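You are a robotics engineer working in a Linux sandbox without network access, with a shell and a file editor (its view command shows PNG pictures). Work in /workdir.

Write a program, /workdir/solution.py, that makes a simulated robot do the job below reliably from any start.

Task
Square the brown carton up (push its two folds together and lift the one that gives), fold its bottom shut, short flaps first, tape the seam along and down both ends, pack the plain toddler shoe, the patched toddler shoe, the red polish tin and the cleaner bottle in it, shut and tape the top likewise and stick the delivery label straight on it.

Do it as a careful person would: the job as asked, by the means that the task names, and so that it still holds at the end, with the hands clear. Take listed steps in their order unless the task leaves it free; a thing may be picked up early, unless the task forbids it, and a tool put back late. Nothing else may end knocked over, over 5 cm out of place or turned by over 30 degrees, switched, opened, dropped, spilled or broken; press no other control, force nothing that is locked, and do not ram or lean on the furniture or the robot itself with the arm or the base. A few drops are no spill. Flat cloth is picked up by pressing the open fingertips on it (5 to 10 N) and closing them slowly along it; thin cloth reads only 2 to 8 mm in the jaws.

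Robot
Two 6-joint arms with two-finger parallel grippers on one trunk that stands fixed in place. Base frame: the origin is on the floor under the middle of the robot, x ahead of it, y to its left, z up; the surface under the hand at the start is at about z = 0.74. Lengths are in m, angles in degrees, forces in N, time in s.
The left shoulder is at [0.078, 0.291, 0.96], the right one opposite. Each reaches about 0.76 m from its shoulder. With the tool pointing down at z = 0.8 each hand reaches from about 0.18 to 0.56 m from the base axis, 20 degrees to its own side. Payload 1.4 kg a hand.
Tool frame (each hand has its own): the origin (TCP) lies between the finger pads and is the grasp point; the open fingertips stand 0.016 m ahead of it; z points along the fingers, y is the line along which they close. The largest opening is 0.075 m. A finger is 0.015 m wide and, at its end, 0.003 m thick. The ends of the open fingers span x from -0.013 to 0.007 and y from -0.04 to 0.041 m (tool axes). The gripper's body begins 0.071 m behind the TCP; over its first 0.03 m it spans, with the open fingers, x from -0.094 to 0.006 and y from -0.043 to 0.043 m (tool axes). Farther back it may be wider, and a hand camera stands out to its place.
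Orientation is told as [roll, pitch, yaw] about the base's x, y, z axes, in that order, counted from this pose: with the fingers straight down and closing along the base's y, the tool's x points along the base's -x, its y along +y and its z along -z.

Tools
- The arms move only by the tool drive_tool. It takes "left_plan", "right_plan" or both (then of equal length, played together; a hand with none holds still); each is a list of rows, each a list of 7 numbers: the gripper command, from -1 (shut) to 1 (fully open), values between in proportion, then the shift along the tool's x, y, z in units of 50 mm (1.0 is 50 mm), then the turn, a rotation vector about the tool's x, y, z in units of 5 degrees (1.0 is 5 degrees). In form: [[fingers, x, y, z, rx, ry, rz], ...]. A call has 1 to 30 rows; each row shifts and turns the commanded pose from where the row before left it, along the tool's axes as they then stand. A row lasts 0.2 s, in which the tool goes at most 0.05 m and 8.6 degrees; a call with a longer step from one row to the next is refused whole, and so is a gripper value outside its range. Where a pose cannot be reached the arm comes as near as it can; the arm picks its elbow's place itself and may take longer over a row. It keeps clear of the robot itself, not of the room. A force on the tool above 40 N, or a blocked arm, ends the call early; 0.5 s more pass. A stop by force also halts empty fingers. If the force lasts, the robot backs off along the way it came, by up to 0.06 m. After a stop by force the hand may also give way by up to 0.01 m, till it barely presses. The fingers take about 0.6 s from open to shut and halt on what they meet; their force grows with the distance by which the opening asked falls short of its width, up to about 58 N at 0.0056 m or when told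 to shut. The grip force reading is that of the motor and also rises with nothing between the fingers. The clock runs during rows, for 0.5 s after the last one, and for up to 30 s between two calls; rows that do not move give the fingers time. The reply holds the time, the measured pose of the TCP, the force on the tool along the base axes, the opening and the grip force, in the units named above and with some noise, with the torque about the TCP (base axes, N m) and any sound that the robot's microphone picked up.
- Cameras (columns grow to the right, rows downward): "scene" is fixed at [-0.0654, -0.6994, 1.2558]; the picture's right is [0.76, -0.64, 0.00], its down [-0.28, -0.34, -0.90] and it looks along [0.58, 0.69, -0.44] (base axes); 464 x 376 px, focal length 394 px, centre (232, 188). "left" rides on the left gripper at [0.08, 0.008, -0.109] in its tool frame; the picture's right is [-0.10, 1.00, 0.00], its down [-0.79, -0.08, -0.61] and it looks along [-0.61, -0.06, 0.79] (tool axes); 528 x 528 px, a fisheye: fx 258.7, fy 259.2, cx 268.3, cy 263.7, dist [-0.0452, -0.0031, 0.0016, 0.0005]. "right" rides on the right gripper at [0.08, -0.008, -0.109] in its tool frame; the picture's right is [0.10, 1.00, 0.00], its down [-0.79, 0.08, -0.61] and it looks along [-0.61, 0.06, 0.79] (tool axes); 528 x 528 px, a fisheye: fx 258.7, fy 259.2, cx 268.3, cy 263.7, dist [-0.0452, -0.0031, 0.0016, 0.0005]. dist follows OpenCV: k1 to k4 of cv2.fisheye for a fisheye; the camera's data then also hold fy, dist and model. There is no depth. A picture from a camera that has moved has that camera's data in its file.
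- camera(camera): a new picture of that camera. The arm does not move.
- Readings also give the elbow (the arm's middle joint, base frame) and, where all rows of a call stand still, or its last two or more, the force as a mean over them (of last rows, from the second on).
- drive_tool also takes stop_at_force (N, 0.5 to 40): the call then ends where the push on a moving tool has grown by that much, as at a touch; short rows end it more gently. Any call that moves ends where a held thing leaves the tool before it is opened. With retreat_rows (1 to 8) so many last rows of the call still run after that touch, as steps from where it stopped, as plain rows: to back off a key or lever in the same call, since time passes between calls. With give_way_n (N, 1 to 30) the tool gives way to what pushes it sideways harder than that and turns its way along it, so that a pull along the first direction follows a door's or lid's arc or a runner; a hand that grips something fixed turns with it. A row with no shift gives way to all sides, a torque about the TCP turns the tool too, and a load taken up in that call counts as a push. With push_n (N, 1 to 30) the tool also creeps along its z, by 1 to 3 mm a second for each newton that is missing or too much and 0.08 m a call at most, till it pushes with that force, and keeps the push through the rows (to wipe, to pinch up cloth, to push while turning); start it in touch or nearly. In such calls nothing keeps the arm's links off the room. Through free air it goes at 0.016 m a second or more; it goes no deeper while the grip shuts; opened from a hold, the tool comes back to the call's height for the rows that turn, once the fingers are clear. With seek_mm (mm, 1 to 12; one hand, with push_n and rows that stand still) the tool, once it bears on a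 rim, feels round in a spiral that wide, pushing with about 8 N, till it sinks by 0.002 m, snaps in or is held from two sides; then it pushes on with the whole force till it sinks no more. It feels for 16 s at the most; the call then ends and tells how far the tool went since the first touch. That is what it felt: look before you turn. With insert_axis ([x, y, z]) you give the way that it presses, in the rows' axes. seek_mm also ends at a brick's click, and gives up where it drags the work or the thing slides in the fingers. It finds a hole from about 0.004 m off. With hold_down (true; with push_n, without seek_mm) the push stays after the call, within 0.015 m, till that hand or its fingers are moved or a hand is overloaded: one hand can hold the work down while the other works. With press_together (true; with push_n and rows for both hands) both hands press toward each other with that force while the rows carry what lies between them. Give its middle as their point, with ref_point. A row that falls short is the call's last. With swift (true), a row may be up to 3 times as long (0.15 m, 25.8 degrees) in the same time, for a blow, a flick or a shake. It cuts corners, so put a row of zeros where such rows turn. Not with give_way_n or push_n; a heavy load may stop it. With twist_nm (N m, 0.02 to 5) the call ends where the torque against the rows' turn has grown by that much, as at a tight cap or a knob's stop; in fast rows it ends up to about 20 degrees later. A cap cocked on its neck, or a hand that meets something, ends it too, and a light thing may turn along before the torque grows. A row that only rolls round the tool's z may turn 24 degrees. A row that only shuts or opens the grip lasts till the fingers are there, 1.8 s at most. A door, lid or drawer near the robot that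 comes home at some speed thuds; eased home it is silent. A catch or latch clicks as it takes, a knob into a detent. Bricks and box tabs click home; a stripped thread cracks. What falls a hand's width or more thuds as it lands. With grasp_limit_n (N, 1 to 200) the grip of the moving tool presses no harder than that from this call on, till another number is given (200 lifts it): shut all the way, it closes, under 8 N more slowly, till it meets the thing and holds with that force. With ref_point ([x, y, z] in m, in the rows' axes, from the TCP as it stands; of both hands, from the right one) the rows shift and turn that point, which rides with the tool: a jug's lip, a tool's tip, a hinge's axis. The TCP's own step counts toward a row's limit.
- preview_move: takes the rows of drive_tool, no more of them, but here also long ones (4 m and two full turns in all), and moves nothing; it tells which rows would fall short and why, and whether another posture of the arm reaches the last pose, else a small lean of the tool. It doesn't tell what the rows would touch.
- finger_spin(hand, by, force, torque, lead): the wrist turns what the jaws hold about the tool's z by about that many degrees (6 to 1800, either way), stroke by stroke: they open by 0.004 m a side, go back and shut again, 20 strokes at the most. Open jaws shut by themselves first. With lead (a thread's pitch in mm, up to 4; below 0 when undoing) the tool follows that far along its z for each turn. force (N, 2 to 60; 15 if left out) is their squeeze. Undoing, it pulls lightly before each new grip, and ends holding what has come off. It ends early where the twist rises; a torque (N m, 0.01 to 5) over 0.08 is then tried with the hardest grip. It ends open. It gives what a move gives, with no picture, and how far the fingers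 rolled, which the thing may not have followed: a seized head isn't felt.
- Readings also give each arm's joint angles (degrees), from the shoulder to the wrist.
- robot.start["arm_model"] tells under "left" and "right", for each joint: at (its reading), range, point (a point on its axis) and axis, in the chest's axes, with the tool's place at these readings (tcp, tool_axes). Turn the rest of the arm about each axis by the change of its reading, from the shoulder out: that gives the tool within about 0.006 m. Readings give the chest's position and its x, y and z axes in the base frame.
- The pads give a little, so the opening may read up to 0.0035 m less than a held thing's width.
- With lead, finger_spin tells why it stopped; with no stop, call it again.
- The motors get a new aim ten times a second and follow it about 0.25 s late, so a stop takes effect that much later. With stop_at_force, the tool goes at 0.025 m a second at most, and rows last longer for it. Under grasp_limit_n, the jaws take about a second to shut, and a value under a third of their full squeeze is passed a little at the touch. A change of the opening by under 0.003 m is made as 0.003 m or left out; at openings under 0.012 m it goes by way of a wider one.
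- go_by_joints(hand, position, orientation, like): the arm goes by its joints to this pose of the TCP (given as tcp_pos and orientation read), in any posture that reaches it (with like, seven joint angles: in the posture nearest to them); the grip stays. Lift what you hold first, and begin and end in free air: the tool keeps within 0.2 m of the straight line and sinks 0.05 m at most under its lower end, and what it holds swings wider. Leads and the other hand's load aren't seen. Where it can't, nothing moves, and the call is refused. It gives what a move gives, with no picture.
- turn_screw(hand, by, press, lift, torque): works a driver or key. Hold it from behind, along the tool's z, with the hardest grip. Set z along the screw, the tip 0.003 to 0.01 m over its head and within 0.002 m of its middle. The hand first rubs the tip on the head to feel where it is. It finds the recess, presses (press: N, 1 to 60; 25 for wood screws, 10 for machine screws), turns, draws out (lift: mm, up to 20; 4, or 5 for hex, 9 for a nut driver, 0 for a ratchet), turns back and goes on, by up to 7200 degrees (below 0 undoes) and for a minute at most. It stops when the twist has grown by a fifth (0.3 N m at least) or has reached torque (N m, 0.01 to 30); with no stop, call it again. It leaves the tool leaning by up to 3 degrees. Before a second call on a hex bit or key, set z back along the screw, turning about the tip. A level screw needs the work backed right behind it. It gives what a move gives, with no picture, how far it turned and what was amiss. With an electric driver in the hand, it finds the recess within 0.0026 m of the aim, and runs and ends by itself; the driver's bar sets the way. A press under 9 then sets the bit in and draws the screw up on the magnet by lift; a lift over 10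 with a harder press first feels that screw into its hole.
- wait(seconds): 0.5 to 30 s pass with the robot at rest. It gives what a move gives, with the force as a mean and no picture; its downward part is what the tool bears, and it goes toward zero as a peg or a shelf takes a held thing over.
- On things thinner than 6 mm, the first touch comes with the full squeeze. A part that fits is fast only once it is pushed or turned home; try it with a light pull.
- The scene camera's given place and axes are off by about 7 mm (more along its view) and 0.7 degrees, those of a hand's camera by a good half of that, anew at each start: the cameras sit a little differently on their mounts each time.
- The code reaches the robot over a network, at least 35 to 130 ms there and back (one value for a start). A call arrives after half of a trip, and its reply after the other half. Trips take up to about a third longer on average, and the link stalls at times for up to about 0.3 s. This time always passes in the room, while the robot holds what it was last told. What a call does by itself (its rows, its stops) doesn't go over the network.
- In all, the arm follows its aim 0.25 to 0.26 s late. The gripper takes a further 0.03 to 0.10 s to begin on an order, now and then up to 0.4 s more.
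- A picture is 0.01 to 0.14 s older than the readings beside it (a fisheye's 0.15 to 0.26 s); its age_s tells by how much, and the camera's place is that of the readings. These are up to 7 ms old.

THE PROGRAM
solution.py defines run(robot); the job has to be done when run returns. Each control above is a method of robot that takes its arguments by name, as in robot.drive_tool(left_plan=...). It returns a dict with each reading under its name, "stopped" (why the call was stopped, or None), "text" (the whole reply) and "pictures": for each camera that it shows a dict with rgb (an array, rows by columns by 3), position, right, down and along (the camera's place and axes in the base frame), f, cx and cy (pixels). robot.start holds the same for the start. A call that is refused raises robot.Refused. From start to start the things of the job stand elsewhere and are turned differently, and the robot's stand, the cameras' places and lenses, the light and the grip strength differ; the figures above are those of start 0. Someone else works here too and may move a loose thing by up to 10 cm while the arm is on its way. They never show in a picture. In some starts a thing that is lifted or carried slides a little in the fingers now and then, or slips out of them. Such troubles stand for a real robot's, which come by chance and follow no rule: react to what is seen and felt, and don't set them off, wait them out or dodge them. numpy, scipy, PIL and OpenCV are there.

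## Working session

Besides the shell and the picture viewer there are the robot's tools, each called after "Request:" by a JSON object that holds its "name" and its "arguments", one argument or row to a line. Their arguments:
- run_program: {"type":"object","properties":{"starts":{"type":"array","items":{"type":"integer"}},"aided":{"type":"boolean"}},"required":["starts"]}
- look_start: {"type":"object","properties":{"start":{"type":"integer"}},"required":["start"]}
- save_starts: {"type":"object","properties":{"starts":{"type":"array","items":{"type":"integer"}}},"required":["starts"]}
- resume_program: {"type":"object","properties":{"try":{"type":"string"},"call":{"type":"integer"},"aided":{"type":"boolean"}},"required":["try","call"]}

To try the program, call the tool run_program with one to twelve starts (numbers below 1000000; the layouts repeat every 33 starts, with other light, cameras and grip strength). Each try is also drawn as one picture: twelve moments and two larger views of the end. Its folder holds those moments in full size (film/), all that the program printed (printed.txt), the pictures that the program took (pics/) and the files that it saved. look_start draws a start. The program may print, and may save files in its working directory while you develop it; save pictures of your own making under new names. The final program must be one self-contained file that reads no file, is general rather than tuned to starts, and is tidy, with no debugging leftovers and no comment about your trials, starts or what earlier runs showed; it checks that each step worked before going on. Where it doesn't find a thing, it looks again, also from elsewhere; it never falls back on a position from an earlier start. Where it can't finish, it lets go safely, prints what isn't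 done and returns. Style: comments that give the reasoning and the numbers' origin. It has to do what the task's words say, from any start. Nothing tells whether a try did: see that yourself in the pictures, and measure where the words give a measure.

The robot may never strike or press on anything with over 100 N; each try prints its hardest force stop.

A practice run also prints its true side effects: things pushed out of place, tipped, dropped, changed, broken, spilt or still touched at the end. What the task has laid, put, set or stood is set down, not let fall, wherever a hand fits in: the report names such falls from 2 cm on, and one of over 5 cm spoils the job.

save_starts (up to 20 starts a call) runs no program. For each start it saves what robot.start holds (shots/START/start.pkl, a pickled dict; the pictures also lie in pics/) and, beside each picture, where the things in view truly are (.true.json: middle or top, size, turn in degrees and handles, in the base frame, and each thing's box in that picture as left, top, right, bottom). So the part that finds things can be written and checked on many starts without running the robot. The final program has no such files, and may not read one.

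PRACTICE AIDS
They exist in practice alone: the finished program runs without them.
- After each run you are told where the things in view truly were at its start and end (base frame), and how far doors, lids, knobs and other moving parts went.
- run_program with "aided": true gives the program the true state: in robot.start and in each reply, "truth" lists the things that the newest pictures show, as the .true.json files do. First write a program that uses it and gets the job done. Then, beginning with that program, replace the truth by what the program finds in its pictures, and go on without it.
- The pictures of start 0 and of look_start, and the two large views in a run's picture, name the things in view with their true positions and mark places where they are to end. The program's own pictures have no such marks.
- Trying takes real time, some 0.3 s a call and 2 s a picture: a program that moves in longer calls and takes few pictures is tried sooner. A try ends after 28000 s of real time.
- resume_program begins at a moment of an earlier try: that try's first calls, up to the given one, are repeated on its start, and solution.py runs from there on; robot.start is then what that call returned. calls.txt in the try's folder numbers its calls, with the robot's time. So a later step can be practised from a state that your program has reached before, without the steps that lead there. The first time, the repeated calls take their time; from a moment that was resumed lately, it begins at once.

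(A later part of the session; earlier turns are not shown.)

```bash
cd /workdir && cat fin/g_scene.py fin/h_goods.py
```

```text
# Views for the first look round: the place looked at (x, y), from how far, how steeply down, swung by how much off
# the line from the shoulder, and rolled by how much. They cover the table, and differ enough in every joint to
# tell the arms' errors apart.
SURVEY = {"left": [(0.35, 0.25, 0.34, 85, 25, -40), (0.5, 0.15, 0.28, 85, 50, -40), (0.6, 0.05, 0.34, 40, 50, 0),
                   (0.45, -0.1, 0.4, 40, 50, -40), (0.4, 0.1, 0.4, 40, -25, -40), (0.35, 0.1, 0.28, 85, -50, 0),
                   (0.55, -0.1, 0.34, 60, -50, 40), (0.55, 0.25, 0.34, 50, -50, 40)],
          "right": [(0.6, -0.05, 0.34, 40, 50, 0), (0.4, -0.55, 0.34, 40, 50, 0), (0.6, -0.55, 0.4, 40, 25, -40),
                    (0.5, -0.5, 0.28, 85, 50, -40), (0.35, -0.5, 0.4, 60, 25, 40), (0.45, -0.15, 0.28, 72, -25, 0),
                    (0.6, -0.35, 0.4, 40, -50, 40), (0.45, -0.4, 0.4, 40, -25, -40)]}
CELL = 0.005  # of the table's map


def view_pose(hand, target, distance, down, swing, roll=0.0):
    """The hand's pose whose camera has the target 14 degrees above its picture's middle, clear of the fingers."""
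    out = rot_z(swing) @ unit((target - arm_base(hand)) * vec(1, 1, 0))
    ray = out * cs(down)[0] - UP * cs(down)[1]
    c, s = cs(down - 14 + 37.6)  # the camera looks 37.6 degrees off the fingers' line
    r = rot(ray, roll) @ tool_axes(out * c - UP * s, -out * s - UP * c)
    return Pose(target - distance * ray - r @ vec(0.08, 0.008 * SIDE[hand], -0.109), r)


class Scene:
    """What the hands' cameras have found out about the table and the things on it."""

    def __init__(self, rig):
        self.rig, self.places, self.tint = rig, {}, {}
        self.carton = None  # once it is squared
        self.free = np.ones(table_grid(CELL).shape[:2], bool)  # table without clutter
        self.edge, self.back = 0.0, MAP_X[1]  # the table's near edge, and the foot of the instruction card
        self.held = {h: None for h in HANDS}  # a thing's name and the grip on it
        self.home = self.rest = None  # where the gun was found, and where it lies meanwhile
        self.hold = None  # where the carton was when the left hand took hold of its flaps

    def spot(self, x, y, turn, from_edge):
        """A work place. With no turn given it points at the left shoulder."""
        x = max(x, self.edge + from_edge)
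        return level(x, y, heading(arm_base("left") - vec(x, y, 0)) if turn is None else turn)

    def on_table(self, points):
        cells = np.round((points[..., :2] - (MAP_X[0], MAP_Y[0])) / CELL).astype(int)
        inside = np.clip(cells, 0, np.array(self.free.shape) - 1)
        return self.free[inside[..., 0], inside[..., 1]] & np.all(cells == inside, axis=-1)

    def survey(self):
        rig, shots, arms = self.rig, [], []
        rig.blocks["unseen things"] = (Pose((0.5, 0, TABLE_Z)), vec(1, 1, 0.095))
        rig.blocks["unseen back"] = (Pose((0.9, 0, TABLE_Z)), vec(0.22, 1, 0.4))

        def shoot(hand):
            picture = rig.picture(hand)
            shots.append((hand, rig.joints(hand), picture))
            arms.append(np.vstack([rig.balls(h) for h in HANDS]))

        for h in HANDS:
            shoot(h)
        rig.park(*HANDS)
        for h in HANDS:
            for x, y, *how in SURVEY[h]:
                rig.travel(h, view_pose(h, vec(x, y, TABLE_Z), *how))
                shoot(h)
            rig.park(h)
        rig.arms = calibrate(shots, {h: rig.arms[h].mount for h in HANDS})
        self.tint = {h: table_tint([picture for hand, _, picture in shots if hand == h]) for h in HANDS}
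        pictures = [picture for _, _, picture in shots]
        for (h, _, picture), balls in zip(shots, arms):
            sort_colours(picture, self.tint[h], balls)
        self.map_table(pictures)
        del rig.blocks["unseen things"], rig.blocks["unseen back"]

    def map_table(self, pictures):
        """The table is where any picture shows its paint; what else stands on it is clutter to keep clear of."""
        grid, blocks = table_grid(CELL), self.rig.blocks
        x, y = grid[..., 0], grid[..., 1]
        bare = np.any([picture.sample(picture.colours["paint"].astype(np.uint8), grid)
                       * (np.linalg.norm(grid - picture.pose.p, axis=-1) < 0.75) for picture in pictures], axis=0)
        bare = ndimage.binary_opening(ndimage.binary_closing(bare, np.ones((4, 4))), np.ones((3, 3)))
        columns = np.flatnonzero(bare.sum(axis=0) > 15)
        self.edge = np.median(x[bare[:, columns].argmax(axis=0), 0])
        self.free = (x >= self.edge) & (x <= x[bare.sum(axis=1) > 30].max()) & (y >= y[0, columns[0]]) & (y <= y[0, columns[-1]])
        clutter = self.free & ~bare

        def find(*names):
            for name in names:
                for block, half in bulk_blocks(THINGS[name], self.locate(name, "left" if names[0] == "label" else "right", pictures)):
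                    # A thing also hides the table beside it, the more the higher it is.
                    clutter[np.all(abs(block.local(grid)[..., :2]) < half[:2] + 0.012 + 2 * half[2], axis=-1)] = False

        # The instruction card is the one wide thing behind the carton. It leans back by 30 degrees.
        find("gun", "carton")
        wide = ndimage.binary_opening(clutter & (abs(y + 0.17) < 0.3) & (x > self.edge + 0.3), np.ones((4, 30)))
        if wide.any():
            self.back = x[wide].min()
            low, high = np.percentile(y[wide & (x < self.back + 0.08)], (0, 100))
            foot = Pose((self.back, (low + high) / 2, TABLE_Z), rot(vec(0, 1, 0), 29))
            blocks["instructions"] = (foot @ Pose((0.1, 0, 0.1)), vec(0.1, (high - low) / 2, 0.23))
            self.free &= (x < self.back) | (y < low) | (y > high)
            log("   card", self.back.round(3), round(low, 2), round(high, 2))
        find("label", *GOODS)
        # The patch is a tan cap on the toe.
        shoes, toe = [self.places[name] for name in GOODS[:2]], cuboid((0.054, 0.06, 0.066), (-0.006, 0, 0.006), (0.018,))
        shoes.sort(key=lambda at: sum(p.sample(np.float32(p.colours["brown"]), level(*at).at(toe)[None]).sum() for p in pictures))
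        for name, place in zip(GOODS, shoes):
            self.put(name, place)
        pieces, count = ndimage.label(ndimage.binary_opening(clutter & self.free, np.ones((7, 7))))
        for n in range(1, count + 1):
            middle, size, turn = cv2.minAreaRect(grid[pieces == n][:, :2].astype(np.float32))
            blocks[f"clutter {n}"] = (level(*middle, turn), vec(size[0] / 2 + 0.005, size[1] / 2 + 0.005, 0.11))
            log("   clutter", np.round(middle, 2), np.round(size, 2))
        self.free &= ~ndimage.binary_dilation(pieces > 0, iterations=2)
        log("   edge", self.edge.round(3))

    def look(self, hand):
        picture = self.rig.picture(hand)
        sort_colours(picture, self.tint[hand], np.vstack([self.rig.balls(h) for h in HANDS]))
        return picture

    def views(self, hand, target, distance, down):
        """Pictures of a place, one after the other, each from a new side."""
        rig, used = self.rig, []
        options = itertools.product((1, 1.2, 1.45, 1.7), (0, -12, 12, -24), (0, 25, -25, 50, -50))
        for farther, steeper, swing in sorted(options, key=lambda o: 60 * o[0] + abs(o[1]) + 0.4 * abs(o[2])):
            pose = view_pose(hand, target, distance * farther, down + steeper, swing)
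            if margin(hand, pose) < 5 or any(np.linalg.norm(pose.p - p) < 0.1 for p in used):
                continue
            balls = rig.balls(hand, pose)
            if min(rig.room(balls), gap_between(balls, rig.balls(OTHER[hand]))) > 0.03:
                used.append(pose.p)
                try:
                    rig.travel(hand, pose)
                except Trouble:
                    continue
                yield self.look(hand)

    def put(self, name, place):
        self.places[name] = vec(place[0], place[1], wrap(place[2]))
        for i, block in enumerate(bulk_blocks(THINGS[name], level(*place))):
            self.rig.blocks[f"{name} {i}"] = block

    def remove(self, name):
        """The thing has left the table, or is about to."""
        self.rig.blocks = {key: block for key, block in self.rig.blocks.items() if not key.startswith(name)}

    def search(self, name, pictures):
        """Looks for a thing in the pictures: first where it was, then all over. Notes its place if it is found."""
        thing = THINGS[name]
        colour, height, size = thing.spot
        steps = vec(size / 5, size / 5, 10 * (len(thing.turns) > 1))

        def fitted(guess, **how):
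            return fit(pictures, lambda x: placed_looks(thing.looks, level(*x)), guess, steps, self.on_table, **how)

        place, agrees = fitted(self.places[name]) if name in self.places else (None, 0)
        if agrees < thing.sure or np.linalg.norm((place - self.places[name])[:2]) > 0.015:
            others = [block for key, block in self.rig.blocks.items() if key.startswith(tuple(THINGS)) and not key.startswith(name)]
            # The goods and the label lie on the carton's left. Far right there is red clutter.
            seen = [at[:2] for at in spots(pictures, colour, height, size)
                    if self.on_table(at) and (name in ("gun", "carton") or at[1] > -0.3)
                    and all(np.any(abs(block.local(at)[:2]) > half[:2]) for block, half in others)]
            middle = np.array(thing.bulk[len(thing.bulk) // 2][0])
            tries = [fitted((*(at - (rot_z(turn) @ middle)[:2]), turn), leeway=0.05, halvings=3) for at in seen[:8] for turn in thing.turns]
            if tries:
                place, agrees = max(fitted(max(tries, key=lambda t: t[1])[0]), (place, agrees), key=lambda t: t[1])
        if len(pictures) < 6: keep(name, pictures, self.places.get(name), place)  # dev
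        log("   search", name, compare(name, place), "q%.2f" % agrees)
        if agrees >= thing.sure:
            self.put(name, place)
        return agrees >= thing.sure

    def locate(self, name, hand, pictures=()):
        """Finds a thing in the pictures, or else in new ones: of where it was, then of the whole table."""
        def more():
            if name in self.places:
                middle = level(*self.places[name]).at(THINGS[name].bulk[len(THINGS[name].bulk) // 2][0])
                yield from itertools.islice(self.views(hand, middle, 0.15 + 1.2 * THINGS[name].spot[2], 68), 2)
            for h in (hand, OTHER[hand]):
                self.rig.park(OTHER[h])
                for x, y in ((0.4, 0.0), (0.6, 0.05), (0.55, 0.3 * SIDE[h]), (0.35, 0.3 * SIDE[h]), (0.45, 0.55 * SIDE[h])):
                    yield from itertools.islice(self.views(h, vec(x, y - 0.1 * (h == "right"), TABLE_Z), 0.32, 60), 1)
            self.rig.park(OTHER[hand])

        if not (pictures and self.search(name, pictures)):
            pictures = []
            for picture in more():
                pictures.append(picture)
                if self.search(name, pictures):
                    break
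            else:
                raise Trouble(f"the {name} is not to be seen")
        return level(*self.places[name])

    def set_carton(self, carton):
        self.remove("carton")
        self.carton, self.rig.blocks["carton"] = carton, carton.block()

    def carton_pictures(self, *hands):
        """Two pictures of the carton, low enough to show where it meets the table."""
        pictures = []
        for h in hands:
            pictures += itertools.islice(self.views(h, self.carton.block()[0].p - 0.03 * UP, 0.36, 45), 2 // len(hands))
        return pictures

    def fit_carton(self, pictures, carton, shear_step=0.0):
        x = (*carton.place, carton.shear)
        for steps in ((0.02, 0.02, 6, 0), (0.006, 0.006, 2, shear_step)):
            x, agrees = fit(pictures, lambda x: carton.at(x).looks(), x, steps, self.on_table, leeway=0.04, most=4, halvings=4)
        return carton.at(x), agrees

    def locate_carton(self, *hands, shear_step=0.0):
        """Fits the carton where it should be; failing that, from guesses all round and with new pictures."""
        pictures = self.carton_pictures(*hands)
        carton, agrees = self.fit_carton(pictures, self.carton, shear_step)
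        for _ in range(2):
            if agrees < 0.8:
                guesses = itertools.product((-0.07, 0, 0.07), (-0.07, 0, 0.07), (-25, 0, 25))
                carton, agrees = max((self.fit_carton(pictures, carton.at(carton.place + by), shear_step) for by in guesses), key=lambda f: f[1])
                self.set_carton(carton)
                pictures = self.carton_pictures(*hands)
                carton, agrees = self.fit_carton(pictures, carton, shear_step)
        self.set_carton(carton)
        keep("carton", pictures, carton, vec(*carton.place, carton.shear))  # dev
        log("   carton", compare("box", carton), "shear %.0f q%.2f" % (carton.shear, agrees))
        if agrees < 0.8:
            raise Trouble("the carton does not look as it should")
        return carton


def tipped(place, r, corner=FINGERTIP):
    """The hand's pose with axes r that has a corner of its fingertips at a place."""
    return Pose(place - r @ corner, r)


def leaning(direction, lean):
    """Tool axes: fingers down, their ramp facing a direction, then pointing that way by `lean` degrees."""
    return rot_z(direction) @ rot(vec(0, 1, 0), -lean) @ FINGERS_DOWN


def clear_of(pose, by=0.06):
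    """Where the hand comes from, and goes back to."""
    return pose.shifted(by * unit(UP - pose.r[:, 2]))


def best(options, merit, what):
    """The first option of full merit (1), else the best one; it needs more than 0."""
    found, most = None, 0.0
    for option in options:
        value = merit(option)
        if value > most:
            found, most = option, value
        if most >= 1:
            break
    if found is None:
        raise Trouble(f"no way is found to {what}")
    log("   best", what, found if not isinstance(found, Pose) and len(str(found)) < 60 else "", round(most, 2))
    return found


# How a thing is held: the hand's pose in the thing's frame, the opening to come with, the least and the most
# that the jaws read on it, and their force.
Grip = collections.namedtuple("Grip", "pose opening widths force")
PAD = vec(-0.009, 0, 0)  # the pads' middle


def shoe_grip(side, ramp, lean):
    """A shoe's sides taper, and it slips from a grip across them. So one finger goes inside and pinches the collar;
    with the hand tilted by 13 degrees, as the collar is, the shoe stays level."""
    tip = vec(-0.043 if ramp == 0 else -0.037, 0.02 * side, 0.02)
    return Grip(tipped(tip, rot(vec(1, 0, 0), 13 * side) @ leaning(ramp, lean)), 0.029, (0.0012, 0.012), 35)


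def round_grip(name, direction, lean):
    height, width = (0.02, 0.058) if name == "tin" else (0.05 if lean else 0.064, 0.038)
    return Grip(tipped(height * UP, leaning(direction, lean), PAD), 0.075, (width - 0.006, width + 0.003), 20)


# The gun is carried with the camera behind it. For taping the camera has to be on the nose's side, and the grip
# near the gun's weight, 4.5 N.
GUN_CARRY = Grip(Pose((0, 0, 0.031), leaning(0, 0)), 0.06, (0.015, 0.026), 200)
GUN_WORK = GUN_CARRY._replace(pose=Pose((0.035, 0, 0.029), leaning(180, 0)))
ROLLER, ROLLER_RADIUS = vec(0.229, -0.033, 0.029), 0.008  # as felt against the carton, with the give of the grip


def all_grips(name):
    """The ways to hold a thing, the steadier ones first."""
    if name == "gun":
        return [GUN_CARRY, GUN_WORK] + [GUN_CARRY._replace(pose=tipped(0.028 * UP, leaning(0, lean), PAD)) for lean in (20, 35, 48)]
    if "shoe" in name:
        return [shoe_grip(side, ramp, lean) for lean in (0, 10, 20, 30) for ramp in (0, 180) for side in (1, -1)]
    return [round_grip(name, direction, lean) for lean in (0, 20, 35, 45, 52, 60) for direction in range(0, 360, 15)]


def grip_ease(scene, hand, name, at, grip):
    pose = at @ grip.pose
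    return scene.rig.ease(hand, [pose, clear_of(pose)], grip.opening, name)


def take(scene, hand, name, choose):
    """Grips a thing and lifts it; `choose` gives the grip for the place where it is found. Returns that grip."""
    rig = scene.rig
    at = scene.locate(name, hand)
    for _ in range(5):
        grip = choose(at)
        rig.fingers(**{hand: grip.opening})
        rig.travel(hand, clear_of(at @ grip.pose))
        rig.settle(hand)
        # Someone may have moved it meanwhile: go on only if it is still before the fingers.
        at = scene.locate(name, hand, [scene.look(hand)])
        pose = at @ grip.pose
        if np.linalg.norm(clear_of(pose).p - rig.goal[hand].p) < 0.012 and np.linalg.norm(turn_between(pose.r, rig.goal[hand].r)) < 10:
            break
    else:
        raise Trouble(f"the {name} does not stay in one place")
    rig.move(speed=0.05, rest=1, **{hand: [clear_of(pose), pose]})
    rig.fingers(rows=7, force=grip.force, **{hand: 0})
    check_grip(rig, hand, name, grip)
    scene.remove(name)
    inverse = grip.pose.inverse()
    rig.load[hand] = Load(placed(inverse, bulk_balls(THINGS[name], Pose((0, 0, 0)))))
    if name == "gun":
        rig.load[hand] = rig.load[hand]._replace(weight=4.5, middle=inverse.at((0.11, 0.015, 0.029)), point=inverse.at(ROLLER))
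    scene.held[hand] = (name, grip)
    rig.move(speed=0.06, **{hand: pose.shifted(0.045 * UP)})
    check_grip(rig, hand, name, grip)
    return grip


def check_grip(rig, hand, name, grip):
    if not grip.widths[0] < rig.opening(hand) < grip.widths[1]:
        raise Trouble(f"the {name} is not in the {hand} hand as it should be")


def release(scene, hand, opening):
    scene.rig.load[hand], scene.held[hand] = NO_LOAD, None
    scene.rig.fingers(rows=4, **{hand: opening})


def set_down(scene, hand, to):
    rig, (name, grip) = scene.rig, scene.held[hand]
    pose = to @ grip.pose
    rig.travel(hand, pose.shifted(0.04 * UP), speed=0.15)
    rig.settle(hand)
    check_grip(rig, hand, name, grip)
    rig.move(speed=0.06, **{hand: pose.shifted(0.012 * UP)})
    rig.load[hand] = rig.load[hand]._replace(weight=0.0)  # the table takes it over
    rig.move(speed=0.03, rest=2, **{hand: pose})
    scene.put(name, (*to.p[:2], heading(to.r[:, 0])))
    release(scene, hand, min(grip.opening, 0.022) if "shoe" in name else grip.opening)
    rig.move(speed=0.08, **{hand: clear_of(pose)})


def fits(scene, name, at, room):
    """Whether a thing can stand there: on the table, and with that much room to the other things."""
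    balls = bulk_balls(THINGS[name], at)
    feet = balls[-len(balls) // 2:] if name == "gun" else balls  # the gun's handle may overhang
    return (np.all(scene.on_table(feet[:, :3] - vec(0.025, 0, 0)) & scene.on_table(feet[:, :3] + vec(0, 0.035, 0)))
            and scene.rig.room(balls, "table", name) > room)


def carry(scene, hand, name, places):
    """Brings a thing to the first of these places that the hand gets to with ease."""
    plan = {}

    def choose(at):
        def merit(grip):
            ease = grip_ease(scene, hand, name, at, grip)
            if ease > 0:
                kind = tuple(np.round(grip.pose.r[2], 3)) if name in ("tin", "bottle") else id(grip)
                if kind not in arrivals:
                    arrivals[kind] = arrival(grip)
                ease = min(ease, arrivals[kind][0])
            return ease

        def arrival(grip):
            found = (0.0, None)
            for to in places:
                for turn in (0, 25, -25, 50, -50) if name in ("tin", "bottle") else (None,):
                    if turn is not None:  # a round thing may arrive turned any way
                        to = level(*to.p[:2], heading(to.p - arm_base(hand)) + turn - heading(-grip.pose.r[:, 0]))
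                    found = max(found, (grip_ease(scene, hand, name, to, grip), to), key=lambda f: f[0])
                    if found[0] >= 1:
                        return found
            return found

        arrivals = {}
        grip = best(all_grips(name), merit, f"carry the {name}")
        plan["to"] = arrival(grip)[1]
        return grip

    take(scene, hand, name, choose)
    set_down(scene, hand, plan["to"])


def places_near(at, reach, step, turns):
    """Places round one, the nearest first; 10 degrees of turn count as 1 cm."""
    steps = np.arange(-reach, reach + 1e-6, step)
    ways = sorted(itertools.product(steps, steps, turns), key=lambda w: math.hypot(w[0], w[1]) + abs(w[2]) / 1000)
    return (level(at.p[0] + x, at.p[1] + y, heading(at.r[:, 0]) + turn) for x, y, turn in ways)


def lowering(name):
    """How the right hand packs a thing: its grips, its way down in the carton's frame, and the opening that frees it.

    The floor is 228 by 158 mm. The shoes lie along the long walls, the tin at their heels, and the bottle stands
    in the lane between them. The hand is tilted toward the robot so that the wrist's motor clears the far flap.
    """
    def way(r, *steps):
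        return [tipped(vec(s, f, z), rot(vec(1, 0, 0), -tilt) @ r) for s, f, z, tilt in steps]

    directions = sorted(range(-180, 180, 15), key=lambda d: abs(d - 20))
    if name == "plain shoe":
        return [shoe_grip(-1, 0, 0)], way(leaning(0, 0), (-0.025, -0.03, 0.255, 24), (-0.005, -0.045, 0.13, 27),
                                          (-0.005, -0.058, 0.05, 27), (-0.005, -0.0645, 0.039, 27)), 0.016
    if name == "patched shoe":
        return [shoe_grip(-1, 0, 0)], way(leaning(0, 0), (-0.025, -0.005, 0.255, 10), (-0.005, 0.008, 0.13, 7),
                                          (-0.005, 0.02, 0.045, 3), (-0.005, 0.026, 0.03, 2)), 0.02
    if name == "tin":
        return [round_grip(name, d, 35) for d in directions], way(leaning(180, 35), (-0.068, 0, 0.24, 7), (-0.068, 0, 0.08, 7),
                                                                  (-0.072, -0.002, 0.03, 7), (-0.078, -0.002, 0.016, 7)), 0.068
    return [round_grip(name, d, 0) for d in directions], way(leaning(180, 0), (0.004, -0.01, 0.275, 14), (0.004, 0, 0.13, 4),
                                                             (0.004, 0, 0.07, 0), (0.004, 0, 0.057, 0)), 0.052


def pack(scene, name):
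    """The left hand can't reach into the carton, nor the right one to the goods: the table between them is the relay."""
    rig, (grips, way, opening) = scene.rig, lowering(name)

    def ease(at):
        return max(grip_ease(scene, "right", name, at, grip) for grip in grips[:7])

    if ease(level(*scene.places[name])) < 0.6:
        rig.park("right")
        turns = (0, -15, 15, -30, 30, 45) if "shoe" in name else (0,)
        relays = (at for at in places_near(scene.spot(*RELAY), 0.06, 0.02, turns) if fits(scene, name, at, 0.02) and ease(at) > 0.8)
        carry(scene, "left", name, list(itertools.islice(relays, 60)))
    rig.park("left")
    box = scene.locate_carton("right").frame()
    grip = take(scene, "right", name, lambda at: best(grips, lambda g: grip_ease(scene, "right", name, at, g), f"grip the {name}"))
    way = [box @ pose for pose in way]
    rig.travel("right", way[0], speed=0.15)
    rig.settle("right")
    check_grip(rig, "right", name, grip)
    rig.move(speed=0.06, right=way[1:-1])
    rig.move(speed=0.03, rest=1, right=way[-1])
    release(scene, "right", opening)
    rig.move(speed=0.08, right=[way[-1].shifted(-0.025 * way[-1].r[:, 2]), way[1], way[0]])
    log("   packed", peek(name, box))
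```

```bash
cd /workdir && cat fin/i_carton.py
```

```text
# Where the work is done: x, y and turn, and how far from the table's edge it has to be at least. These places lie
# where both arms reach; they were found by a search over the arms' joint ranges.
SQUARING = (0.43, -0.285, -90, 0.10)
FIRST_STAND = (0.385, -0.18, 108, 0.10)
SEALING = (0.42, -0.11, None, 0.11)
TIPPING = (0.30, -0.15, 88, 0.02)
PACKING = (0.39, -0.29, 98, 0.10)
RELAY = (0.42, -0.06, 45, 0.06)
# In the flat carton's frame: its left fold, the crease at which the lower short wall begins, and its right fold.
LEFT_FOLD, LOWER_CREASE, RIGHT_FOLD = vec(-0.205, 0, 0), vec(0.035, 0, 0), vec(0.205, 0, 0)
TIP_EDGE = FINGERTIP + vec(0, 0.003, 0)  # of the shut right fingers, on their left side


def sliding(start, end):
    return [start.toward(end, share) for share in np.linspace(0, 1, 6)]


def fold_axes(lean, ahead):
    """In the flat carton's frame: the back of the shut fingers toward a fold, pointing to the right by `lean`."""
    return rot(vec(0, 1, 0), -lean) @ leaning(90, ahead)


def backstop(flat, ahead, out=0.0, up=0.0):
    """The left fingertips on the table at the left fold; they lean away, so that the rising wall has room."""
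    return flat @ tipped(LEFT_FOLD + vec(-out, 0, up + 0.0017), fold_axes(35, ahead))


def backstop_lean(scene, flat, *but):
    return best((0, 10, 20, -10, 30), lambda k: scene.rig.ease("left", [backstop(flat, k, 0.014, up) for up in (0.004, 0.06)], 0, "carton", *but),
                "reach the left fold")


def work_room(scene):
    """The room that the carton's squaring and sealing take, as balls."""
    flat = scene.spot(*SQUARING)
    poses = [backstop(flat, backstop_lean(scene, flat, "gun", *GOODS), 0.014, up) for up in (0, 0.06)]
    blocks = [(at @ Pose((0, 0, 0.007)), vec(0.207, 0.141, 0.007)) for at in sliding(level(*scene.places["carton"]), flat)[1:]]
    blocks += [(flat @ Pose(LEFT_FOLD, rot(vec(0, 1, 0), -135)) @ Pose((0.085, 0, 0)), vec(0.085, 0.141, 0.012)),  # the over-folded wall
               (flat @ Pose(RIGHT_FOLD + vec(0.03, 0, 0.05)), vec(0.025, 0.07, 0.05))]  # the right fingers
    blocks += [(scene.spot(*spot) @ Pose((0, 0, 0.02)), vec(0.14, 0.105, 0.02)) for spot in (FIRST_STAND, SEALING, PACKING)]
    return np.vstack([hand_balls("left", pose, 0) for pose in poses] + [block_balls(*block) for block in blocks])


def in_the_way(name, at, room, gap):
    return min(gap_to_block(room, *block) for block in bulk_blocks(THINGS[name], at)) < gap


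def put_gun_aside(scene):
    """The gun has to leave the carton's room, and to lie so that the hand can take it for taping."""
    room = work_room(scene)
    scene.home = level(*scene.places["gun"]) if scene.home is None else scene.home

    def suits(at, slack):
        return (grip_ease(scene, "right", "gun", at, GUN_WORK) > 0.6 + 15 * slack and not in_the_way("gun", at, room, 0.012 + slack)
                and fits(scene, "gun", at, 0.008 + slack))

    if not suits(level(*scene.places["gun"]), 0):
        places = (at for at in places_near(scene.home.shifted(vec(-0.05, -0.65 - scene.home.p[1], 0)), 0.16, 0.02, range(-20, 61, 10)) if suits(at, 0.012))
        carry(scene, "right", "gun", list(itertools.islice(places, 10)))
    scene.rest = level(*scene.places["gun"])
    scene.rig.park("right")


def put_goods_aside(scene):
    room = work_room(scene)
    for name in GOODS:
        at = level(*scene.places[name])
        if in_the_way(name, at, room, 0.012):
            turns = range(-90, 91, 30) if "shoe" in name else (0,)
            places = (to for to in places_near(at, 0.4, 0.025, turns)
                      if math.dist(to.p[:2], arm_base("left")[:2]) < 0.56 and fits(scene, name, to, 0.03) and not in_the_way(name, to, room, 0.025))
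            carry(scene, "left", name, list(itertools.islice(places, 40)))
    scene.rig.park("left")


def slide_flat(scene):
    """Drags the flat carton to its place under both hands' fingertips; only the pads' corners have any friction."""
    rig, to = scene.rig, scene.spot(*SQUARING)
    for _ in range(4):
        flat = scene.locate("carton", "right")
        if np.linalg.norm(flat.p - to.p) < 0.015 and abs(heading(to.r.T @ flat.r[:, 0])) < 5:
            return
        way = sliding(flat, to)

        def finger(h, at, lean, up=0.0):
            place = at.at((-0.155 if h == "left" else 0.12, 0, 0.008 + up))
            return tipped(place, leaning(heading(place - arm_base(h)), lean), EDGE_END)

        lean = {h: best((25, 35, 45, 50, 15), lambda k: rig.ease(h, [finger(h, at, k) for at in way], 0, "carton"), "reach the flat carton")
                for h in HANDS}
        rig.fingers(left=0, right=0)
        rig.approach(**{h: finger(h, flat, lean[h], 0.04) for h in HANDS})
        rig.settle(*HANDS)
        rig.move(speed=0.05, **{h: [finger(h, flat, lean[h]), finger(h, flat, lean[h]).pressing(-6 * UP)] for h in HANDS})
        # The soft wrists trail by the drag, some 3 N each, so they are led by that.
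        drag = {h: 2.5 * unit(finger(h, to, 0).p - finger(h, flat, 0).p) for h in HANDS}
        rig.move(speed=0.04, rest=2, **{h: [finger(h, at, lean[h]).pressing(drag[h] - 6 * UP) for at in way[1:]] for h in HANDS})
        rig.move(speed=0.06, **{h: [finger(h, to, lean[h]), finger(h, to, lean[h], 0.05)] for h in HANDS})
        scene.put("carton", (*to.p[:2], heading(to.r[:, 0])))
        rig.park("left")
    raise Trouble("the flat carton does not follow the fingers")


def feel_table(rig, hand):
    """Tells the slanting fingertips, 12 mm above the table, to go 4 mm into it: some 15 N. Returns by how much its
    height was misjudged. A stop on force would not do, for the joints' friction sets that off in free air."""
    start = rig.goal[hand]
    rig.move(speed=0.012, rest=1, **{hand: start.shifted(-0.016 * UP)})
    off = rig.pose(hand).at(FINGERTIP)[2] - start.at(FINGERTIP)[2] + 0.012
    rig.move(speed=0.05, rest=1, **{hand: start})
    log("   table", hand, round(off, 4))
    return np.clip(off, -0.003, 0.003)


def square_up(scene):
    """The left fingertips back the left fold; the right ones push the right fold toward it and lift it."""
    rig, flat = scene.rig, level(*scene.places["carton"])
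    ahead = backstop_lean(scene, flat)

    def fold(angle):
        """The right fold's crease when the walls stand at an angle, and the line to it from the left fold."""
        place = LOWER_CREASE + 2 * SHORT * vec(cs(angle)[0], 0, cs(angle)[1])
        return place + found, unit(place - LEFT_FOLD)

    def on_edge(angle, push=0.0, out=0.0):
        """The fingertips' edge, for they alone have friction, on that crease."""
        place, line = fold(angle)
        r = fold_axes(np.interp(angle, (50, 75), (-25, -10)), 0)
        return (flat @ tipped(place + out * line, r, TIP_EDGE)).pressing(-push * flat.r @ line)

    def on_corner(angle, push=0.0, out=0.0):
        """The fingers' slippery back on the raised fold, 20 mm from their tips; it tapers by 12 degrees. At first it
        pushes toward the left fold, later so steeply that the table's friction alone holds the carton."""
        place, line = fold(angle)
        slope = max(math.degrees(math.asin(line[2])), np.interp(angle, (60, 92, 115, 135), (0, 63, 63, 55)))
        r = fold_axes(slope - 12, np.interp(angle, (20, 80), (0, 18)))
        away = vec(cs(slope)[0], 0, cs(slope)[1])
        return (flat @ tipped(place + (0.011 + out) * away + 0.02 * r[:, 2], r)).pressing(-push * flat.r @ away)

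    def behind(push=0.0, out=0.0, up=-0.003):
        return backstop(flat, ahead, out, up + off["left"]).pressing(0.6 * push * flat.r[:, 0])

    def squeeze(finger, *steps):
        """Returns how far apart the two hands' fingertips are then."""
        rig.move(speed=0.035, rest=3, right=[finger(*step) for step in steps], left=[behind(step[1]) for step in steps])
        watch(steps[-1], round(np.linalg.norm(rig.pose("right").at(FINGERTIP) - rig.pose("left").at(FINGERTIP)), 3))  # dev
        return np.linalg.norm(rig.pose("right").at(FINGERTIP) - rig.pose("left").at(FINGERTIP))

    rig.fingers(left=0, right=0)
    beside = {"left": backstop(flat, ahead, 0.014, 0.012), "right": flat @ tipped(RIGHT_FOLD + vec(0.02, 0, 0.0133), fold_axes(-25, 0))}
    rig.approach(**{h: beside[h].shifted(0.04 * UP) for h in HANDS})
    rig.move(speed=0.06, **beside)
    rig.settle(*HANDS)
    off = {h: feel_table(rig, h) for h in HANDS}
    rig.move(speed=0.03, left=[behind(0, 0.014), behind()])
    # The push has a lever only within 2.5 mm of the crease, which lies 10 mm above the table. The soft wrist
    # lets the tips sink as they meet the fold, so the height is corrected by where they have got to.
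    found = (0.008 + off["right"]) * UP
    for _ in range(6):
        rig.move(speed=0.025, rest=1, right=[on_edge(2, 0, 0.006), on_edge(2, 0, -0.018)])
        x, _, z = flat.local(rig.pose("right").at(TIP_EDGE)) - off["right"] * UP
        log("   edge", round(x, 4), round(z, 4))
        if abs(z - 0.0103) < 0.0013:
            break
        rig.move(speed=0.04, right=on_edge(2, 0, 0.006))
        found = found + (0.0103 - z) * UP
    # Once the carton is off the table, its weight no longer holds it flat, and the folds give at about 12 N.
    rig.move(speed=0.03, right=on_edge(12, 1, -0.018))
    found = vec(x - RIGHT_FOLD[0], 0, 0.004 + off["right"])
    if squeeze(on_edge, (12, 5)) < 0.395:
        raise Trouble("the fingertips have slipped off a fold")
    if squeeze(on_edge, (14, 17), (16, 17), (25, 13), (40, 8), (55, 5), (72, 3)) > 0.36:
        raise Trouble("the folds do not give")
    # That leaves the fold some 5 cm high, for a better hold. The creases keep only about 0.6 of a fold, so the
    # wall is then taken on to its stop at 135 degrees.
    rig.move(speed=0.05, left=behind(), right=[on_edge(65), on_edge(50, 0, 0.01), on_edge(35, 0, 0.03), on_edge(20, 0, 0.035), on_corner(11, 0, 0.025)])
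    watch("back")  # dev
    squeeze(on_corner, (11, 0), (20, 6), (35, 5), (50, 4), (60, 3), (76, 2), (84, 2), (92, 2), (95, 2))
    rig.move(speed=0.08, left=[behind(0, 0.03, 0.03), behind(0, 0.11, 0.16)])
    watch(95)  # dev
    rig.move(speed=0.04, rest=2, right=[on_corner(105, 1.5), on_corner(115, 1.5), on_corner(135, 1.5), on_corner(139, 3)])
    watch(141)  # dev
    rig.wait(12)  # the creases creep, which is worth 15 degrees
    rig.move(speed=0.05, right=[on_corner(angle) for angle in (135, 115, 105, 92)] + [on_corner(88, 0, 0.015), on_corner(88, 0, 0.04)])
    watch("end")  # dev
    middle = flat.at((LEFT_FOLD + LOWER_CREASE) / 2)
    scene.set_carton(Carton((*middle[:2], heading(-flat.r[:, 0])), True, OPEN, OPEN))
    rig.park("left")
    if abs(scene.locate_carton("right", shear_step=4).shear) > 20:
        raise Trouble("the carton has not stayed square")


def stand_up(scene, spot):
    """Stands the lying carton on its far end: the right hand pinches the upper flap at the near end and lifts it."""
    rig, carton, to = scene.rig, scene.carton, scene.spot(*spot)
    tube = Pose(carton.walls().p, rot_z(carton.place[2] - 90))  # x runs away from the robot
    edge = vec(carton.below, 0, -OUTSIDE[1])  # that it rolls on
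    start, end = Pose(tube.at(edge), tube.r), to @ Pose((0, OUTSIDE[1], 0), rot_z(-90))

    def pinch(skew, angle, share=1.0, lift=0.0, bend=0.0):
        at = start.toward(end, share).shifted(lift * UP) @ Pose((0, 0, 0), rot(vec(0, 1, 0), angle)) @ Pose(-edge)
        jaws = Pose((0.014 - FLAP, 0, 0), tool_axes(vec(cs(skew)[0], cs(skew)[1], 0), vec(0, -1, 0)))
        bent, straight = (at @ Pose((-WALL, 0, SHORT + 0.002), rot(vec(0, 1, 0), b)) @ jaws for b in (bend, 0))
        return bent if 0 < angle < 70 else Pose(straight.p, bent.r)

    # It hangs from the flap at 56 degrees, and is carried so. The flap's bend, which springs back, spares the wrist.
    way = ((0, 0, 0, 15), (8, 0, 0, 15), (25, 0.2, 0, 15), (42, 0.55, 0.005, 10), (56, 0.9, 0.015, 3), (56, 1, 0.015, 0),
           (58, 1, 0, 0), (70, 1, 0, -4), (80, 1, 0, -9), (90, 1, 0, -18))
    skew = best((-8, 0, 8, -16, 16), lambda k: 0.5 + margin("right", *(pinch(k, *step) for step in way)) / 16, "stand the carton up")
    way, away = [pinch(skew, *step) for step in way], pinch(skew, 90, 1, 0, -32) @ Pose((0, 0, -0.045))
    rig.fingers(right=0.05)
    rig.travel("right", way[0] @ Pose((0, 0, -0.045)))
    rig.settle("right")
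    rig.move(speed=0.06, right=way[0])
    rig.fingers(rows=4, right=0)
    check_flap(rig)
    rig.load["right"] = Load(weight=1.3)
    rig.move(speed=0.08, spin=25, rest=1, right=way[1:-2])
    rig.load["right"] = NO_LOAD
    rig.fingers(right=0.012)  # past its balance it settles by itself, between loose fingers
    rig.move(speed=0.06, spin=25, rest=1, right=way[-2:])
    rig.fingers(right=0.04)
    rig.move(speed=0.08, right=away)
    scene.set_carton(Carton((*to.p[:2], heading(to.r[:, 0])), False, carton.lower, carton.upper))
    scene.locate_carton("right", shear_step=3 * (carton.lower == OPEN))


def check_flap(rig):
    if not 0.001 < rig.opening("right") < 0.008:
        raise Trouble("the flap is not between the fingers")


def shift(scene, spot):
    """Moves the standing carton by its near long flap."""
    rig, to = scene.rig, scene.spot(*spot)
    for _ in range(3):
        carton = scene.carton
        box = carton.frame()
        if np.linalg.norm(box.p - to.p) < 0.012 and abs(heading(to.r.T @ box.r[:, 0])) < 4:
            return

        def pinch(at, lean, up=0.0):
            # Higher up, the wrist can't point straight down.
            return at @ Pose((0, SHORT + 0.001, carton.height() - 0.023 + up), rot(vec(1, 0, 0), -250 * up) @ leaning(180, lean))

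        lean = best((0, 10, 20, 30, -10, 40), lambda k: 0.5 + margin("right", pinch(box, k), pinch(to, k)) / 10,
                    "reach the near flap")
        rig.fingers(right=0.05)
        rig.travel("right", pinch(box, lean, 0.05))
        rig.move(speed=0.08, right=pinch(box, lean))
        rig.settle("right")
        rig.fingers(rows=4, right=0)
        check_flap(rig)
        rig.move(speed=0.05, spin=20, right=[pinch(at, lean, 0.005) for at in sliding(box, to)])
        rig.settle("right")
        rig.move(speed=0.05, right=pinch(to, lean))
        rig.fingers(right=0.04)
        rig.move(speed=0.08, right=pinch(to, lean, 0.05))
        scene.set_carton(carton.at((*to.p[:2], heading(to.r[:, 0]))))
        scene.locate_carton("right")


def tip_over(scene):
    """Lays the standing carton down, its open end toward the robot.

    Each hand's pads straddle an end wall's upper edge near the front, and make a pivot that it swings on.
    """
    rig, carton, edge = scene.rig, scene.locate_carton("right"), scene.spot(*TIPPING)
    far, high = OUTSIDE[1] + 0.066, carton.height() - 0.022  # the pivot, from the edge that the carton rolls on

    def pivot(angle):
        # Lifted, it hangs at 58 degrees; till then it is free to be carried to where it is to lie.
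        c, s = cs(max(angle, 50))
        at = (carton.frame() @ Pose((0, 0.066, 0))).toward(edge @ Pose((0, far * c - high * s, 0)), min(angle / 45, 1))
        return at.shifted((high * cs(angle)[0] + far * cs(angle)[1] + np.interp(angle, (0, 45, 55), (0, 0.008, 0))) * UP)

    def pad(h, at, ahead, gap=0.0, push=0.0):
        inward = -SIDE[h] * at.r[:, 0]
        along = inward * (0.85 if h == "left" else 0.75) - UP - at.r[:, 1] * ahead
        r = rot_z(-0.35 * (heading(at.r[:, 0]) - 90)) @ tool_axes(along, at.r[:, 1])
        corner = max((vec(x, -0.0375 * np.sign(r[:, 1] @ inward), 0.016) for x in (-0.008, 0.001)), key=lambda c: r @ c @ inward)
        return tipped(at.p - inward * (OUTSIDE[0] + gap), r, corner).pressing(push * inward)

    way = [pivot(angle) for angle in (0, 10, 20, 30, 40, 45, 50, 55, 62, 70, 80, 90)]
    ahead = {h: best(options, lambda k: 0.3 + margin(h, *(pad(h, at, k) for at in way)) / 10, "reach the carton's ends")
             for h, options in (("left", (0.25, 0.5, 0.75, 0.0)), ("right", (1.0, 0.75, 1.25, 0.5)))}
    rig.fingers(left=0.075, right=0.075)
    rig.approach(**{h: pad(h, way[0], ahead[h], 0.025).shifted(0.015 * UP) for h in HANDS})
    rig.move(speed=0.05, **{h: pad(h, way[0], ahead[h], 0.015) for h in HANDS})
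    rig.settle(*HANDS)
    rig.move(speed=0.03, rest=2, **{h: [pad(h, way[0], ahead[h], 0, push) for push in (0, 8)] for h in HANDS})
    rig.move(speed=0.05, spin=25, rest=2, **{h: [pad(h, at, ahead[h], 0, 8) for at in way[1:]] for h in HANDS})
    rig.move(speed=0.04, **{h: [pad(h, way[-1], ahead[h]), pad(h, way[-1], ahead[h], 0.03).shifted(0.015 * UP)] for h in HANDS})
    middle = edge.at((0, -carton.below - 0.008, 0))
    scene.set_carton(Carton((*middle[:2], heading(edge.r[:, 0])), True, SHUT, OPEN))
    rig.park("left")
    scene.locate_carton("right")
```

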